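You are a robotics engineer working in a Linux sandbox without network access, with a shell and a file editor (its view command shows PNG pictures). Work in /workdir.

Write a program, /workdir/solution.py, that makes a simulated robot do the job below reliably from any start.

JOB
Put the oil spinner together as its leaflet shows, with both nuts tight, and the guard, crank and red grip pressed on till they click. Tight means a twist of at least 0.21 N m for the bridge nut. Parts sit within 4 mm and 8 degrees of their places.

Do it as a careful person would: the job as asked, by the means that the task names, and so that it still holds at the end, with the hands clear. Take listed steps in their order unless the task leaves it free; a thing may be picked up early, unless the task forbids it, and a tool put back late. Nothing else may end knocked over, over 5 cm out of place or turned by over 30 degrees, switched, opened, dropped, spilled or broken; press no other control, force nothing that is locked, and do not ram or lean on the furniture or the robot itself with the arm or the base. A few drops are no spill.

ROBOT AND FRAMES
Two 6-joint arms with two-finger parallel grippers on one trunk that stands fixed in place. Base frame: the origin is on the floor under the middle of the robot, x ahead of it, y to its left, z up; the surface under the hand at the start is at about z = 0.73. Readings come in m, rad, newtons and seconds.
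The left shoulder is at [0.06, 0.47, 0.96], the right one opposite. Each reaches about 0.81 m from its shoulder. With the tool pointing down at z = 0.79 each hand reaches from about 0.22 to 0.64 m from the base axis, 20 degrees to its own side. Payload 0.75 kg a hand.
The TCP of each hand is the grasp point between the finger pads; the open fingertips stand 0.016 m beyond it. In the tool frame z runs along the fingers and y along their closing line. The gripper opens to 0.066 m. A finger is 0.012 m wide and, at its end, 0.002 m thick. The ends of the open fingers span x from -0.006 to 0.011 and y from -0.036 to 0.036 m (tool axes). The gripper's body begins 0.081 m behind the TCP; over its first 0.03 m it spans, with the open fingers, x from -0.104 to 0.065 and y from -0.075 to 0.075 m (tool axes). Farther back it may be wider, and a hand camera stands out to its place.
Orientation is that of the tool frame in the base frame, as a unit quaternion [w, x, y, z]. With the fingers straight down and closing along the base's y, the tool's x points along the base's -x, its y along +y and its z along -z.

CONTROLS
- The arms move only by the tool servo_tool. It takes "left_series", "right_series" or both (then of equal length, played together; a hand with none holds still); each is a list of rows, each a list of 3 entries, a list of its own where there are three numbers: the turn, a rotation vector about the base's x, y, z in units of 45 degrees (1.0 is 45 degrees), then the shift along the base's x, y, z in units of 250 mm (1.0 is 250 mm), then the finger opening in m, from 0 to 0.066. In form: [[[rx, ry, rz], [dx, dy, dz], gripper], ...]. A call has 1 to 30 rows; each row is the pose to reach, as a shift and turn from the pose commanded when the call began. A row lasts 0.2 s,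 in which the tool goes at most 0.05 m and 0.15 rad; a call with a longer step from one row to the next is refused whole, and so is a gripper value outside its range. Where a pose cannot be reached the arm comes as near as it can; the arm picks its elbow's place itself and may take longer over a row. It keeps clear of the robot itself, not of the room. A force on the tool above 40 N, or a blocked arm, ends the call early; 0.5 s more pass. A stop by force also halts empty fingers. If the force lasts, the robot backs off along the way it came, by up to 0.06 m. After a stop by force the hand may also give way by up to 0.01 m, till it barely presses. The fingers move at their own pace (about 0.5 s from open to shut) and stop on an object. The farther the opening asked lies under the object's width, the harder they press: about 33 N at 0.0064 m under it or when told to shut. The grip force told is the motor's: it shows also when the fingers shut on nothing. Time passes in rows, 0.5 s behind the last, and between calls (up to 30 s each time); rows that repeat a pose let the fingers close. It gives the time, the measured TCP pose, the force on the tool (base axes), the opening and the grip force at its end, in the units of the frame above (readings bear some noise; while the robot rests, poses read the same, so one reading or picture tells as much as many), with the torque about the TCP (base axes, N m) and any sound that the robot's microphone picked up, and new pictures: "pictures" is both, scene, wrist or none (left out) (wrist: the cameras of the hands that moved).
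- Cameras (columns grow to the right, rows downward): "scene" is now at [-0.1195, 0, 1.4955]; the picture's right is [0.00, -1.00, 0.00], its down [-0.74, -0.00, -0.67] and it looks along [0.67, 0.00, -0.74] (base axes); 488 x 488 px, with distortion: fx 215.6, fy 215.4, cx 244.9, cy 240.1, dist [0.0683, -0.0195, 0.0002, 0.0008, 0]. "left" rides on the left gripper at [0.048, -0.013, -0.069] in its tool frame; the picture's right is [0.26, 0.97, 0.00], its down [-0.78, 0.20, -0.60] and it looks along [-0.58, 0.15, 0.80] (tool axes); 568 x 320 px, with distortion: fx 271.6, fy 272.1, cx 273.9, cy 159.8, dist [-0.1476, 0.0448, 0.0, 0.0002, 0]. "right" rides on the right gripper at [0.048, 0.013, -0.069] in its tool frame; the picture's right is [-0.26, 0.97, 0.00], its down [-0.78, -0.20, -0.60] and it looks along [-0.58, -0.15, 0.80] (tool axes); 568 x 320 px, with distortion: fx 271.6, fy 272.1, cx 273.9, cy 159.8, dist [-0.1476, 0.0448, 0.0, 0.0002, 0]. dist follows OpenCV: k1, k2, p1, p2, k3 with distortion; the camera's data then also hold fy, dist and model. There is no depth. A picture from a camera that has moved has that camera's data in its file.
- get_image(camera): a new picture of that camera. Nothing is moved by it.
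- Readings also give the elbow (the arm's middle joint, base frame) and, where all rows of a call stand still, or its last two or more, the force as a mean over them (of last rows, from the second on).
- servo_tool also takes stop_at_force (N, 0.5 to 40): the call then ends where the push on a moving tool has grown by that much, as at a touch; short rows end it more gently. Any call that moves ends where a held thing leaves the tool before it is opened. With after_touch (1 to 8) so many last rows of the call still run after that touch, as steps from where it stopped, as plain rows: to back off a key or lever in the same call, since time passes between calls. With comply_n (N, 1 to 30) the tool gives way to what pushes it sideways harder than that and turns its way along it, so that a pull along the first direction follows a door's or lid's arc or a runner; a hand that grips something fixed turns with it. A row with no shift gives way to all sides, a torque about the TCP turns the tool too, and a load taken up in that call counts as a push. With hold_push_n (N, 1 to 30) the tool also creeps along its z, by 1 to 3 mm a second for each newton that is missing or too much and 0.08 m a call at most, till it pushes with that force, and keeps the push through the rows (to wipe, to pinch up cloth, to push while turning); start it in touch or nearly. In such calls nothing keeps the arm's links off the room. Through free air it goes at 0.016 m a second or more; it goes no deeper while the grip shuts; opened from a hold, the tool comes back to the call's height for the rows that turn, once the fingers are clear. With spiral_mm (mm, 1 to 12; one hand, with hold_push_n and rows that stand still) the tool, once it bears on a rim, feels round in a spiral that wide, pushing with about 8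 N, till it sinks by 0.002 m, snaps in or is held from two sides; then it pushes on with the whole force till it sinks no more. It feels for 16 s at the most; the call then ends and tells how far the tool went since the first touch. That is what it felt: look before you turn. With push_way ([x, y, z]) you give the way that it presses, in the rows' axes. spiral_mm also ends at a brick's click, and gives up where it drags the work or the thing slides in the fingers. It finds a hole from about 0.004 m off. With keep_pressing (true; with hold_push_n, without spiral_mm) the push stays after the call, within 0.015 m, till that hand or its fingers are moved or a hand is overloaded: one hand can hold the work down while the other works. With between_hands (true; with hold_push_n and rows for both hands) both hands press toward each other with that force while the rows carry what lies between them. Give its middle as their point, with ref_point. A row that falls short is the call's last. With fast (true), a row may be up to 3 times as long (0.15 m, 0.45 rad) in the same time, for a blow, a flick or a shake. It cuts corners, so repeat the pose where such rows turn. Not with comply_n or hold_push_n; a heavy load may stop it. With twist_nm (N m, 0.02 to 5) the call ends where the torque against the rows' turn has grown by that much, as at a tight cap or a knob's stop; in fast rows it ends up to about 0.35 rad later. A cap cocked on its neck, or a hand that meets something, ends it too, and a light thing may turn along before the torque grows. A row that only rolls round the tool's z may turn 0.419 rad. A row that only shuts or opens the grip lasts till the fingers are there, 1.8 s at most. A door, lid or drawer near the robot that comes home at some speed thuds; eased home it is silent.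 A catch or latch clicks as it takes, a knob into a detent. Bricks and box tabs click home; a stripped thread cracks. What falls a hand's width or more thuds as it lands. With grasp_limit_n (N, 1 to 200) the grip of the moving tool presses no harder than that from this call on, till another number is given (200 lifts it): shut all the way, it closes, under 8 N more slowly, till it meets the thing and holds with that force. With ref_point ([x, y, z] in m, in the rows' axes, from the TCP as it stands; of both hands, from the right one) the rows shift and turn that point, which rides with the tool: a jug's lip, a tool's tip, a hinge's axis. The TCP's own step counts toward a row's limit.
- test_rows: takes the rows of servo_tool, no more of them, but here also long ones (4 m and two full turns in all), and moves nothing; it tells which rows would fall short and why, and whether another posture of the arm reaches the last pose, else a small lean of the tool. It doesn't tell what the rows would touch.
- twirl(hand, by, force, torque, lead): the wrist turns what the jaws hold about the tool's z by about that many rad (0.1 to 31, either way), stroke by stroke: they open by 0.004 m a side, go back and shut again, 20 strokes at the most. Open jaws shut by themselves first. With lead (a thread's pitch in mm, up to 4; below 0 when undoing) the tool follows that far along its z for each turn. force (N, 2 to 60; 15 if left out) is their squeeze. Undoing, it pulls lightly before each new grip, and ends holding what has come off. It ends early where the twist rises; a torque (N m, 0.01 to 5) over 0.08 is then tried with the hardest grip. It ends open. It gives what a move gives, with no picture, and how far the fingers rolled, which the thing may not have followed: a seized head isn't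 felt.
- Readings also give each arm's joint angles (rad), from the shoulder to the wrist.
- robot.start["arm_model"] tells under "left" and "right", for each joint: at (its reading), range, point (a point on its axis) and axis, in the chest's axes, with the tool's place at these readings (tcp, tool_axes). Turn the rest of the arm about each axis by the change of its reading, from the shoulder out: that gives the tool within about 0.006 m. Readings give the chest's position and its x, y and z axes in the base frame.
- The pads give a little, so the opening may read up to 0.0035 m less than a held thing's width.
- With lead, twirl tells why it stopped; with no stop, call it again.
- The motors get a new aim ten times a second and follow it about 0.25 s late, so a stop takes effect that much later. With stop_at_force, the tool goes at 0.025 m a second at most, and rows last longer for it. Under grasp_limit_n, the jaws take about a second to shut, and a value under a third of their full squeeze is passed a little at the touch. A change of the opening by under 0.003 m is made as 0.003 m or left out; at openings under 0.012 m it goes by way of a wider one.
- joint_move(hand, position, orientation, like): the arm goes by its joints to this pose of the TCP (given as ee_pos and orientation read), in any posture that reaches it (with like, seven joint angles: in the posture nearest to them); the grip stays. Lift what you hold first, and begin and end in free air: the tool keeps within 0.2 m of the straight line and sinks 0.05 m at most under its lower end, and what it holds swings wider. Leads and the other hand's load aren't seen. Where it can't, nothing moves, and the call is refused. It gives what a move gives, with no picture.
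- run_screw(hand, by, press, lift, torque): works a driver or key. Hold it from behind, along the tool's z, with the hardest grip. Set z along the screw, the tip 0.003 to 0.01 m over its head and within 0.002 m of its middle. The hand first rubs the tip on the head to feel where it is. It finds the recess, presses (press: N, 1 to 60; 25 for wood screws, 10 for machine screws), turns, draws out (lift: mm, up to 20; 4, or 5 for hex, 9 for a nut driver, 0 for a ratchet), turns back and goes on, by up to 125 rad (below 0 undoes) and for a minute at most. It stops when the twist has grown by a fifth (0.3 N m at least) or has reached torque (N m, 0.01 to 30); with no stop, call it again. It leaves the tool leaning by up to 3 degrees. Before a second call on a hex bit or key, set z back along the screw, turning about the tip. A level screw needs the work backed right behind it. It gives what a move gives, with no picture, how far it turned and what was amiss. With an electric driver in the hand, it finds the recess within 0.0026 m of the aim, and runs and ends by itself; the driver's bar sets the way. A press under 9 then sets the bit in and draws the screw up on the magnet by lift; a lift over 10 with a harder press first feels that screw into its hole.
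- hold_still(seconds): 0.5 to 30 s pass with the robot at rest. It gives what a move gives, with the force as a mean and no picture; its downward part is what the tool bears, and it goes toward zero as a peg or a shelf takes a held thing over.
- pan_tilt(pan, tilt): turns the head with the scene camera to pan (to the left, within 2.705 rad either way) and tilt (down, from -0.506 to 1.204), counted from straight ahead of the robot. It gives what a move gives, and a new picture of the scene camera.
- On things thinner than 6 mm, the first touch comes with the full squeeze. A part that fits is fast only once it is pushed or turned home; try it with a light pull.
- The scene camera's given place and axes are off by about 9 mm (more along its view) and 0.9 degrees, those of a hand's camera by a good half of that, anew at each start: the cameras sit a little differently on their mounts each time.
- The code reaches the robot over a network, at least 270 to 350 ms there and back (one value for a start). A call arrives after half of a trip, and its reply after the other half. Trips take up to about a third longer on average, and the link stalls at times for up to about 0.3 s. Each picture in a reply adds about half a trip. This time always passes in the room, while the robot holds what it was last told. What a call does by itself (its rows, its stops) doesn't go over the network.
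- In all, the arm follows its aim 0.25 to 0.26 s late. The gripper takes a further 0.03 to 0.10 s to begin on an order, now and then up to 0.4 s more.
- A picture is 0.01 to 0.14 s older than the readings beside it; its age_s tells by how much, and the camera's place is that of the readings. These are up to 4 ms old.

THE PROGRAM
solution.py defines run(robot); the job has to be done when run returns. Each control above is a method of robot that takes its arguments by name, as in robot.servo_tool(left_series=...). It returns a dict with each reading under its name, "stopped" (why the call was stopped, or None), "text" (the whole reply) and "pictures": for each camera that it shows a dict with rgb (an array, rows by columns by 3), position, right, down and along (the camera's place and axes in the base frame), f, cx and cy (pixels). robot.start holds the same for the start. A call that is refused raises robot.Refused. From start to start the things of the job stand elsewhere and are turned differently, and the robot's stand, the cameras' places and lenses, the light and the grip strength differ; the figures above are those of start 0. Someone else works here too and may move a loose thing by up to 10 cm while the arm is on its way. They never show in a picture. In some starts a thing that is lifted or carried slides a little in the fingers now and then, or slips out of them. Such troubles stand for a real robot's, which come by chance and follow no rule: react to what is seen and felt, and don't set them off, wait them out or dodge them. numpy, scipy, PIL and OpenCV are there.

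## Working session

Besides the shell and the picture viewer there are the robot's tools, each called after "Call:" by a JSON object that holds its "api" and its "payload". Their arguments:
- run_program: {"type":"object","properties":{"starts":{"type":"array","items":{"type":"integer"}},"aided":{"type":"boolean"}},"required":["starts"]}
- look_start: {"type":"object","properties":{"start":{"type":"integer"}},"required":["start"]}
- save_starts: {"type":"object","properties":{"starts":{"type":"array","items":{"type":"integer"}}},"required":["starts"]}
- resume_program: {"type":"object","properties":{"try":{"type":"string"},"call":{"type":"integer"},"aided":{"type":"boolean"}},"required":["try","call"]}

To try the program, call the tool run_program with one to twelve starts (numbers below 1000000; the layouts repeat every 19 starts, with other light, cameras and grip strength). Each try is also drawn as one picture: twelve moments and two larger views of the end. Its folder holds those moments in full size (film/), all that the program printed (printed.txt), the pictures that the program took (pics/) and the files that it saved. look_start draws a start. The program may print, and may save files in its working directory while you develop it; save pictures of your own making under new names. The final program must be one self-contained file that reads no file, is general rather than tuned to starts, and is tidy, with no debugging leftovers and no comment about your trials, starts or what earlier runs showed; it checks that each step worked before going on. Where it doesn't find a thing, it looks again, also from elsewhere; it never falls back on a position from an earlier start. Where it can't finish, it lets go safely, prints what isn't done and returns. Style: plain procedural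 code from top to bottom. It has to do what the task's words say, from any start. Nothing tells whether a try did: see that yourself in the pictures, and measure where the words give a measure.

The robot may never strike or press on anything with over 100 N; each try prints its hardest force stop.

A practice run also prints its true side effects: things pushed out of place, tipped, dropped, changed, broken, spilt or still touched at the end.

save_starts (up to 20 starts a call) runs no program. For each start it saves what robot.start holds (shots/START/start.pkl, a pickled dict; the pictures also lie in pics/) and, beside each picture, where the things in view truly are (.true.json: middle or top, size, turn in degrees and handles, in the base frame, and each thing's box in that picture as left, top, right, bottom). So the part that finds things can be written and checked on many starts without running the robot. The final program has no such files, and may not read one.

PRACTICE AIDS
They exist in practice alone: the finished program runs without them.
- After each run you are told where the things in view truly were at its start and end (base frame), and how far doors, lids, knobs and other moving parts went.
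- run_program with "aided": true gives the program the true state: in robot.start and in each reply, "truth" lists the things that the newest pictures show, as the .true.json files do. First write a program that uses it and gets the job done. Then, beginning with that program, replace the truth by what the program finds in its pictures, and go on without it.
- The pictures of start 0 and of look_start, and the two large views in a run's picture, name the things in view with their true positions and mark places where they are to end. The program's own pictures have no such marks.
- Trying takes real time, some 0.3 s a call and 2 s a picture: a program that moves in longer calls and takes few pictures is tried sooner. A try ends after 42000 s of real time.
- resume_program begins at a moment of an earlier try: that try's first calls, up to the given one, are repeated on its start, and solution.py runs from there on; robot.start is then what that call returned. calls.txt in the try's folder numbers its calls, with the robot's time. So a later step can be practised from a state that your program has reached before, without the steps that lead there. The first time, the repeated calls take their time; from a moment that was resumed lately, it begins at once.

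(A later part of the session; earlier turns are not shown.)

View /workdir/tmp/v.png

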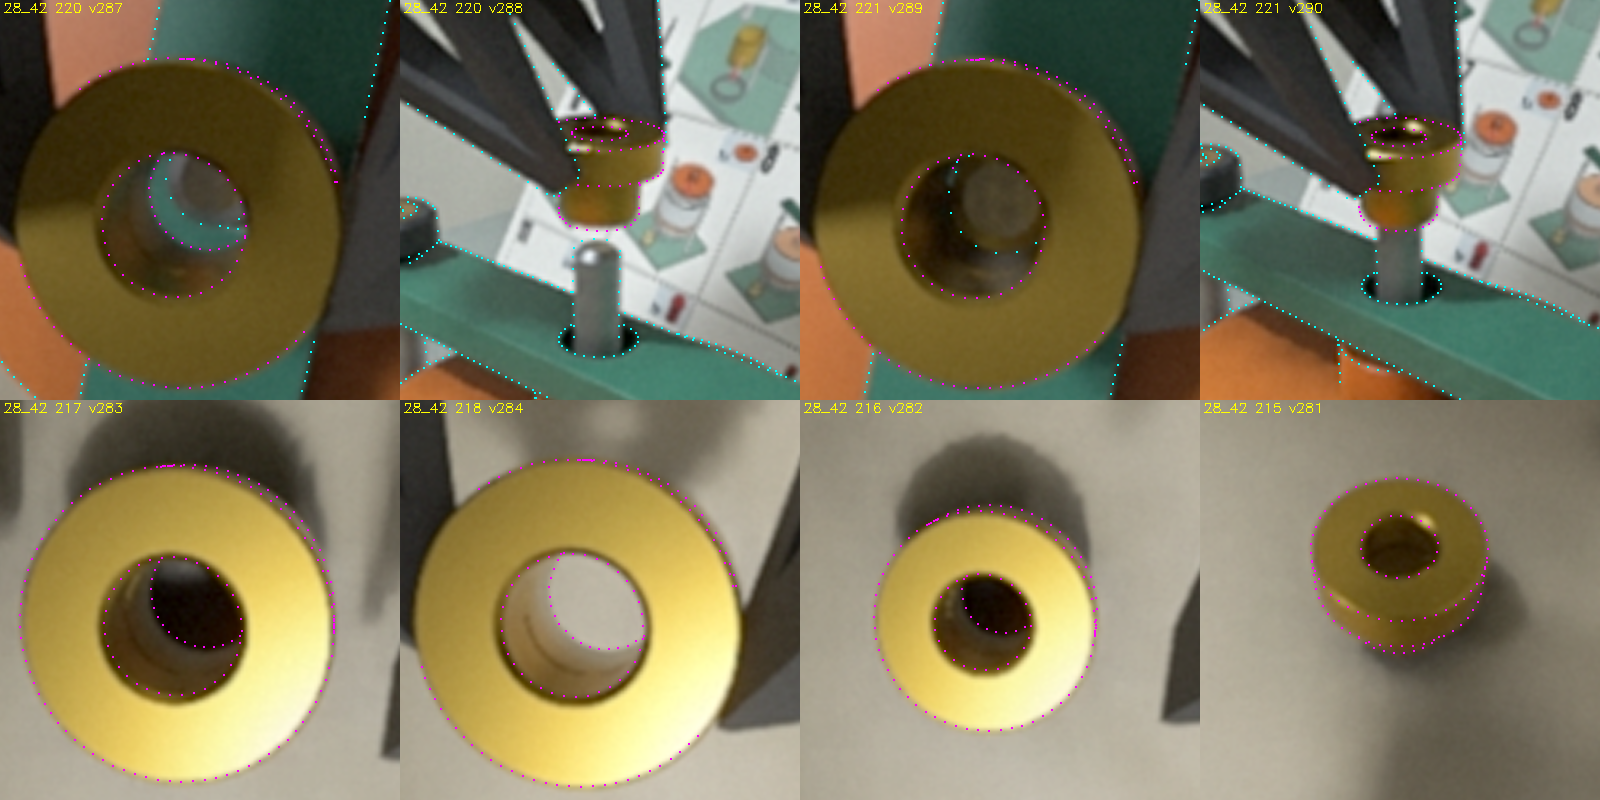

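```bash
cd /workdir && ls && wc -l src/*.py
```

```text
dev
pics
runs
shots
solution.py
src
start0
tmp
   89 src/a_math.py
  156 src/b_solids.py
   97 src/c_kit.py
  189 src/d_vision.py
  237 src/e_state.py
  292 src/f_plan.py
  155 src/g_motion.py
  200 src/h_find.py
  340 src/i_skills.py
   31 src/j_run.py
 1786 total
```

```bash
cd /workdir && cat src/a_math.py src/b_solids.py src/c_kit.py
```

```text
"""Puts the oil spinner together with two soft arms, guided by the hand cameras.

Every part has a small solid model. The models' outlines are fitted to the pictures,
which gives the places of the parts, of the base and of the hands themselves.
"""
import cv2
import numpy as np
from scipy.ndimage import maximum_filter
from scipy.spatial import cKDTree
from scipy.spatial.transform import Rotation

MM = 0.001
DEG = np.pi / 180
UP = np.array([0.0, 0.0, 1.0])
HANDS = ('left', 'right')
OTHER = {'left': 'right', 'right': 'left'}


# ---------------------------------------------------------------- frames

def unit(v):
    return v / np.maximum(np.linalg.norm(v, axis=-1, keepdims=True), 1e-12)


def rot(vector):
    return cv2.Rodrigues(np.array(vector, float))[0]


def rotvec(matrix):
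    return Rotation.from_matrix(matrix[:3, :3]).as_rotvec()


def frame(place=(0, 0, 0), turn=(0, 0, 0)):
    """A 4 x 4 pose from a place and a rotation (vector or matrix)."""
    pose = np.eye(4)
    pose[:3, :3] = turn if np.ndim(turn) == 2 else rot(turn)
    pose[:3, 3] = place
    return pose


def about_x(angle):
    return frame(turn=(angle, 0, 0))


def about_y(angle):
    return frame(turn=(0, angle, 0))


def about_z(angle):
    return frame(turn=(0, 0, angle))


def inverse(pose):
    return frame(-pose[:3, :3].T @ pose[:3, 3], pose[:3, :3].T)


def carry(pose, points):
    return np.asarray(points) @ pose[:3, :3].T + pose[:3, 3]


def nudged(pose, shift=(0, 0, 0), turn=(0, 0, 0), pivot=None):
    """The pose turned about a pivot (its own origin if none) and shifted, in the outer frame's axes."""
    pivot = pose[:3, 3] if pivot is None else pivot
    matrix = rot(turn)
    return frame(pivot + matrix @ (pose[:3, 3] - pivot) + shift, matrix @ pose[:3, :3])


def raised(pose, height):
    return frame(pose[:3, 3] + UP * height, pose[:3, :3])


def turn_onto(a, b):
    """The shortest rotation vector that takes direction a to direction b."""
    axis = np.cross(a, b)
    return unit(axis + [1e-12, 0, 0]) * np.arctan2(np.linalg.norm(axis), np.dot(a, b))


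def bearing_of(v):
    return np.arctan2(v[1], v[0])


def wrapped(angle):
    return (angle + np.pi) % (2 * np.pi) - np.pi


def expect(condition, complaint):
    if not condition:
        raise RuntimeError(complaint)


# ---------------------------------------------------------------- solid models

COLOURS = ('grey', 'green', 'orange', 'yellow', 'red', 'black', 'white')
FACES = np.array([[0, 3, 2, 1], [4, 5, 6, 7], [0, 1, 5, 4], [1, 2, 6, 5], [2, 3, 7, 6], [3, 0, 4, 7]])
BLOCK_EDGES = [(0, 1, 0, 2), (1, 2, 0, 3), (2, 3, 0, 4), (3, 0, 0, 5), (4, 5, 1, 2), (5, 6, 1, 3),
               (6, 7, 1, 4), (7, 4, 1, 5), (0, 4, 5, 2), (1, 5, 2, 3), (2, 6, 3, 4), (3, 7, 4, 5)]


def lathe(colour, profile, x=0.0, y=0.0, kind='solid'):
    """A round solid from its (radius, height) corners in mm, counter-clockwise."""
    corners = np.array(profile, float) * MM
    step = np.roll(corners, -1, 0) - corners
    at, (r, high), low = np.array([x, y, 0]) * MM, corners.max(0), corners[:, 1].min()
    return {'colour': colour, 'kind': kind, 'corners': corners, 'at': at, 'bounds': at + [(-r, -r, low), (r, r, high)],
            'normals': unit(np.stack([step[:, 1], -step[:, 0]], 1))}


def tube(colour, inner, outer, low, high, x=0.0, y=0.0, bevel=0.0, kind='solid'):
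    top = [(outer, high - bevel), (outer - bevel, high)] if bevel else [(outer, high)]
    return lathe(colour, [(inner, low), (outer, low)] + top + [(inner, high)], x, y, kind)


def block(colour, bottom, low, high, top=None, edges=BLOCK_EDGES):
    """A six-sided solid between two rectangles (x0, x1, y0, y1), in mm."""
    points = np.array([(r[i], r[j], z) for r, z in ((bottom, low), (top or bottom, high))
                       for i, j in ((0, 2), (1, 2), (1, 3), (0, 3))], float) * MM
    quads = points[FACES]
    normals = unit(np.cross(quads[:, 2] - quads[:, 0], quads[:, 3] - quads[:, 1]))
    return {'colour': colour, 'kind': 'solid', 'points': points, 'normals': normals,
            'offsets': np.sum(normals * quads[:, 0], 1), 'edges': edges, 'bounds': (points.min(0), points.max(0))}


def along(a, b, gap):
    count = max(1, int(np.linalg.norm(b - a) / gap))
    return a + np.outer((np.arange(count) + 0.5) / count, b - a)


def block_outline(solid, eye, gap):
    front = solid['normals'] @ eye > solid['offsets']
    for i, j, f, g in solid['edges']:
        if front[f] != front[g]:
            a, b = solid['points'][i], solid['points'][j]
            yield (along(a, b, gap), unit(b - a), solid['normals'][f if front[f] else g],
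                   solid['normals'][f] + solid['normals'][g], 1.0)


def lathe_outline(solid, eye, gap):
    corners, normals, at = solid['corners'], solid['normals'], solid['at']
    eye = eye - at
    for i, (r, z) in enumerate(corners):
        before, after = normals[i - 1], normals[i]
        bend = np.arctan2(before[0] * after[1] - before[1] * after[0], before @ after)
        if solid['kind'] == 'hole' and r > corners[0, 0]:
            continue
        if r > 0 and bend > 0.01:
            count = max(8, int(2 * np.pi * r / gap))
            angle = np.arange(count) * 2 * np.pi / count
            out = np.stack([np.cos(angle), np.sin(angle), 0 * angle], 1)
            points = out * r + UP * z
            n0, n1 = out * before[0] + UP * before[1], out * after[0] + UP * after[1]
            f0, f1 = np.sum(n0 * (eye - points), 1) > 0, np.sum(n1 * (eye - points), 1) > 0
            weight = np.where(f0 != f1, 1.0, 0.4 * (f0 & (bend > 1.2)))
            keep = weight > 0
            yield ((points + at)[keep], np.cross(UP, out)[keep], (n0 * f0[:, None] + n1 * f1[:, None])[keep],
                   (n0 + n1)[keep], weight[keep])
        r1, z1 = corners[(i + 1) % len(corners)]
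        if after[0] > 0.3 and abs(z1 - z) > 0.6 * gap:
            cosine = (after[0] * r + after[1] * (z - eye[2])) / (after[0] * np.hypot(eye[0], eye[1]) + 1e-12)
            for side in (-1, 1) if abs(cosine) < 1 else ():
                angle = bearing_of(eye) + side * np.arccos(cosine)
                out = np.array([np.cos(angle), np.sin(angle), 0])
                a, b, normal = at + out * r + UP * z, at + out * r1 + UP * z1, out * after[0] + UP * after[1]
                yield along(a, b, gap), unit(b - a), normal, normal, 1.0


def outline(model, eye, gap):
    """Rows of point, tangent, facing normal, outward direction, weight, colour and solid along a model's edges."""
    rows = [np.zeros((0, 15))]
    for number, solid in enumerate(model):
        for points, tangent, facing, outward, weight in (
                block_outline if 'points' in solid else lathe_outline)(solid, eye, gap):
            part = np.empty((len(points), 15))
            part[:, :3], part[:, 3:6], part[:, 6:9], part[:, 9:12] = points, tangent, facing, outward
            part[:, 12], part[:, 13], part[:, 14] = weight, COLOURS.index(solid['colour']), number
            rows.append(part)
    return np.concatenate(rows)


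def hidden_by(model, points, eye):
    """Which of the points the model hides from the eye (all in the model's frame)."""
    hidden = np.zeros(len(points), bool)
    ray = eye - points + 1e-9
    for solid in model:
        if solid['kind'] != 'solid':
            continue
        if 'points' in solid:
            speed = ray @ solid['normals'].T
            t = (solid['offsets'] - points @ solid['normals'].T) / speed
            hidden |= np.where(speed < 0, t, 0).max(1).clip(0) < np.where(speed > 0, t, 1).min(1).clip(None, 1)
            continue
        p = points - solid['at']
        a, b, c = (ray[:, :2] ** 2).sum(1), (ray[:, :2] * p[:, :2]).sum(1), (p[:, :2] ** 2).sum(1)
        for (r0, z0), (r1, z1) in zip(solid['corners'], np.roll(solid['corners'], -1, 0)):
            if z0 == z1:
                t = (z0 - p[:, 2]) / ray[:, 2]
                square = a * t * t + 2 * b * t + c
                hidden |= (t > 0) & (t < 1) & ((square - r0 * r0) * (square - r1 * r1) < 0)
            elif r0 + r1 > 0:
                slope = (r1 - r0) / (z1 - z0)
                u, v = r0 + slope * (p[:, 2] - z0), slope * ray[:, 2]
                qa, qb = a - v * v, b - u * v
                disc = qb * qb - qa * (c - u * u)
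                for sign in (-1, 1):
                    t = (sign * np.sqrt(np.abs(disc)) - qb) / qa
                    z = p[:, 2] + t * ray[:, 2]
                    hidden |= (disc > 0) & (t > 0) & (t < 1) & ((z - z0) * (z - z1) < 0)
    return hidden



def surface(model, gap=5 * MM):
    """Points strewn over a model's faces."""
    found = []
    for solid in model:
        if 'points' in solid:
            for a, b, c, d in solid['points'][FACES[1:]]:
                for s in np.linspace(0, 1, int(np.linalg.norm(d - a) / gap) + 2):
                    found.append(np.linspace(a + (d - a) * s, b + (c - b) * s, int(np.linalg.norm(b - a) / gap) + 2))
        elif solid['kind'] != 'hole':
            for a, b in zip(solid['corners'], np.roll(solid['corners'], -1, 0)):
                for r, z in np.linspace(a, b, int(np.linalg.norm(b - a) / gap) + 1, endpoint=False):
                    angle = np.linspace(0, 2 * np.pi, int(2 * np.pi * r / gap) + 3, endpoint=False)
                    found.append(solid['at'] + np.stack([r * np.cos(angle), r * np.sin(angle), z + 0 * angle], 1))
    return np.concatenate(found)


def within(points, low, high):
    return points[:, ((points > low[:, None]) & (points < high[:, None])).all(0)]


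def gaps_to(model, pose, cloud, most=30 * MM):
    """For each solid of a model (a round one taken as the ring round it) the gap to a cloud of 3 x n points."""
    bounds = np.array([solid['bounds'] for solid in model]) + [[-most], [most]]
    cloud = within(pose[:3, :3].T @ (cloud - pose[:3, 3:]), bounds[:, 0].min(0), bounds[:, 1].max(0))
    gaps = np.full(len(model), most)
    for k, solid in enumerate(model if cloud.size else ()):
        points = within(cloud, *bounds[k])
        if 'points' in solid:
            beyond = solid['normals'] @ points - solid['offsets'][:, None]
        else:
            (r0, z0), (r1, z1) = solid['corners'].min(0), solid['corners'].max(0)
            r = np.hypot(*(points[:2] - solid['at'][:2, None]))
            beyond = np.stack([r - r1, r0 - r, points[2] - z1, z0 - points[2]])
        gaps[k] = np.min(np.sqrt((np.maximum(beyond, 0) ** 2).sum(0)) + np.minimum(beyond.max(0), 0), initial=most)
    return gaps


# ---------------------------------------------------------------- the kit and the hand

BOARD, TABLE = 0.738, 0.730
POST = 88.3
NUT = {'gates': (178,), 'loose': 171.3, 'turns': 0, 'holds': [(0, 0, 11, 29, 0), (0, 0, 13, 29, 0.6), (0, 0, 15, 29, 1.5)],
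       'model': [tube('black', 4.25, 14.6, 4.5, 14.8, bevel=1.2), tube('black', 4.25, 9, 0, 4.5),
                 tube('yellow', 4.25, 8.75, 14.8, 15)]}

# In the leaflet's order, all in mm. seat: the part's place on the base, from the foot of the spindle.
# gates: heights at which it meets a guide on its way down. turns: in how many ways it looks the same
# when turned about its axis (0: in any). holds: where the pads can take it (back, aside, up),
# its width there and how much worse that is than the best hold.
KIT = {
    'base': {'seat': (0, 0, 0), 'turns': 1, 'model': [
        block('green', (-123.4, 74.5, -104.5, 104.5), 3.5, 10.4), tube('green', 0, 44.7, 11, 44, bevel=1.4),
        tube('grey', 0, 4.85, 44, 112.7, bevel=2), tube('black', 18, 21.5, 11, 16, -95.5),
        *[tube('grey', 0, 6.9, 11, 151.6, 0, y) for y in (POST, -POST)],
        *[tube('grey', 0, 3.7, 151.6, 178, 0, y, bevel=1.5) for y in (POST, -POST)],
        *[tube('grey', 0, 2.5, 11, 58.5, -73.4, y, bevel=1.2) for y in (10.7, -10.7)]]},
    'cup': {'seat': (-95.5, 0, 12), 'gates': (50, 16), 'turns': 0, 'holds': [(0, 0, 20, 35, 0)], 'model': [
        lathe('yellow', [(0, 0), (15.9, 0), (17.6, 27), (14.5, 27), (14.5, 3), (0, 3)])]},
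    'pan': {'seat': (0, 0, 44), 'gates': (113, 59), 'turns': 1,
            'holds': [(0, 0, 14, 21.6, 0), (0, 0, 16, 21.6, 0.8), (0, 66.2, 16, 3, 3), (0, -66.2, 16, 3, 3)], 'model': [
        lathe('grey', [(10.8, 0), (67.7, 0), (67.7, 28), (64.8, 28), (64.8, 3), (10.8, 3)]),
        tube('grey', 5.4, 10.8, 0, 14.3), block('grey', (-93.8, -67, -6.8, 6.8), 0, 9.2)]},
    'bush': {'seat': (0, 0, 58.3), 'gates': (113,), 'turns': 0, 'holds': [(0, 0, 11, 26, 0), (0, 0, 13, 26, 0.6)],
             'model': [tube('white', 5.45, 13, 0.3, 13.9)]},
    'basket': {'seat': (0, 0, 72.3), 'gates': (113,), 'turns': 0,
               'holds': [(0, 0, 75, 11.8, 0), (0, 0, 90, 11.8, 0.6)], 'model': [
        lathe('grey', [(0, 0), (53.3, 0), (54, 48.6), (51.6, 48.6), (51.6, 3), (0, 3)]),
        tube('grey', 0, 10, 3, 46), tube('grey', 0, 5.9, 46, 118, bevel=1.5)]},
    'guard': {'seat': (0, 0, 65), 'guide': 'pan', 'gates': (121, 72), 'turns': 0,
              'holds': [(0, side, up, 2.1, 0.3 * (up - 57)) for side in (66.4, -66.4) for up in (57, 60)], 'model': [
        lathe('orange', [(69, 0), (72.7, 0), (72.7, 11.6), (65.3, 11.6), (65.3, 7.4), (69, 7.4)]),
        tube('grey', 65.3, 67.4, 11.6, 66, kind='clear')]},
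    'lid': {'seat': (0, 0, 124.1), 'guide': 'basket', 'gates': (190,), 'turns': 0, 'holds': [(0, 0, 21, 33.8, 0)], 'model': [
        lathe('orange', [(16.9, 0), (63, 0), (63, 6.5), (67.6, 6.5), (67.6, 9.7), (16.9, 9.7)]),
        tube('orange', 7.4, 16.9, 0, 24)]},
    'bridge': {'seat': (0, 0, 151.6), 'gates': (190, 178), 'turns': 2,
               'holds': [(back, 0, up, 33.8, (back / 40) ** 2 + 0.2 * (up - 11) ** 2)
                         for back in (0, 25, 45, 60) for up in (11, 13, 14.5)], 'model': [
        block('green', (-16.9, 16.9, -103.5, 103.5), 0.3, 11.7),
        *[tube('green', r, r + 3, 0, 12, 0, y, kind='hole') for r, y in ((10.5, 0), (4.8, POST), (4.8, -POST))]]},
    'right nut': {'seat': (0, -POST, 163.6), **NUT},
    'left nut': {'seat': (0, POST, 163.6), **NUT},
    'bearing': {'seat': (0, 0, 150.8), 'guide': 'basket', 'gates': (190,), 'turns': 0, 'lying': 100,
                'holds': [(0, 0, 17, 30, 0), (0, 0, 13, 30, 1), (0, 0, 10.5, 30, 1.5)], 'model': [
        lathe('yellow', [(6.55, 0), (8.6, 0), (9.7, 1.5), (9.7, 12.8), (15, 12.8), (15, 20.8), (6.55, 20.8)])]},
    'crank': {'seat': (0, 0, 174), 'loose': 181, 'guide': 'basket', 'gates': (190,), 'turns': 1,
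              'holds': [(0, 0, 13, 27.6, 0), (0, 0, 21, 27.6, 1.5)], 'model': [
        tube('black', 0, 13.8, 0, 19.5, bevel=1), block('black', (9, 59.3, -9.8, 9.8), 1.5, 11),
        tube('grey', 0, 3.9, 11, 28, 48.7, bevel=1.2)]},
    'grip': {'seat': (48.7, 0, 186), 'loose': 193, 'guide': 'crank', 'gates': (202,), 'turns': 0, 'lying': 85,
             'holds': [(0, 0, 26, 24.2, 0), (0, 0, 8, 20, 2.5)], 'model': [
        lathe('red', [(0, 0), (9, 0), (10, 1.2), (10.01, 17.3), (12.15, 24.4), (11.95, 30), (8.6, 33), (0, 33)])]},
}
PARTS = list(KIT)[1:]
NUTS = ('right nut', 'left nut')
FASTENED = ('guard', 'crank', 'grip') + NUTS
SMALL = ('cup', 'bush', 'bearing', 'grip') + NUTS
CLOUDS = {name: surface(KIT[name]['model']) for name in KIT}
MIDDLES = {name: (cloud.min(0) + cloud.max(0)) / 2 for name, cloud in CLOUDS.items()}
GRASPS = {}
SIZES = {name: np.linalg.norm(cloud - MIDDLES[name], axis=1).max() for name, cloud in CLOUDS.items()}

# The hand in its tool frame. A finger's sections: z, x from and to, y from and to (outward from the pad).
PAD = np.array([3.2, 0, 8.5]) * MM
FINGER_EDGE = np.array([10.1, 0, 7.3]) * MM
WIDE = 0.066
FINGER = [(15.3, -1.5, 8.5, 0, 1.8), (-22, -14.5, 16, 3.6, 17.9), (-48, -26, 28, 4, 26), (-79, -26, 26, 4, 26)]
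HAND_BODY = [block('black', (-22, 21, -75, 75), -110, -79), block('black', (-39, 22, -26, 26), -165, -88),
             block('black', (20, 65, -23, 23), -91, -68), block('black', (-105, -39, -27, 27), -140, -93),
             block('black', (-36, 36, -36, 36), -230, -150)]
FOREARM_BODY = [block('black', (-32, 32, -32, 32), 0, 300)]
ROBOT_CLOUD = surface([block('black', (90, 174, -600, 600), 790, 834)]
                      + [tube('black', 0, 75, 833, 990, 60, y) for y in (470, -470)], 12 * MM)

# Room that is left to the leaflet's stand behind the base, and to the other kits beside the board.
SURROUNDINGS = surface([block('white', (118, 120, -260, 260), -8, 265, (208, 210, -260, 260)),
                        block('white', (25, 250, -580, -508), -8, 62), block('white', (70, 250, -800, -580), -8, 175)],
                       12 * MM)


def fingers(opening, pieces=3):
    """The two fingers as blocks, from the tips upward."""
    solids = []
    for low, high in zip(FINGER[1:pieces + 1], FINGER):
        for side in (1, -1):
            bottom, top = [(x0, x1, *sorted(side * (opening / 2 / MM + y) for y in span))
                           for _, x0, x1, *span in (low, high)]
            solids.append(block('black', bottom, low[0], high[0], top, BLOCK_EDGES[4:] if high[0] > 0 else []))
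    return solids


HAND_CORNERS = np.concatenate([solid['points'] for solid in fingers(0) + HAND_BODY])
```

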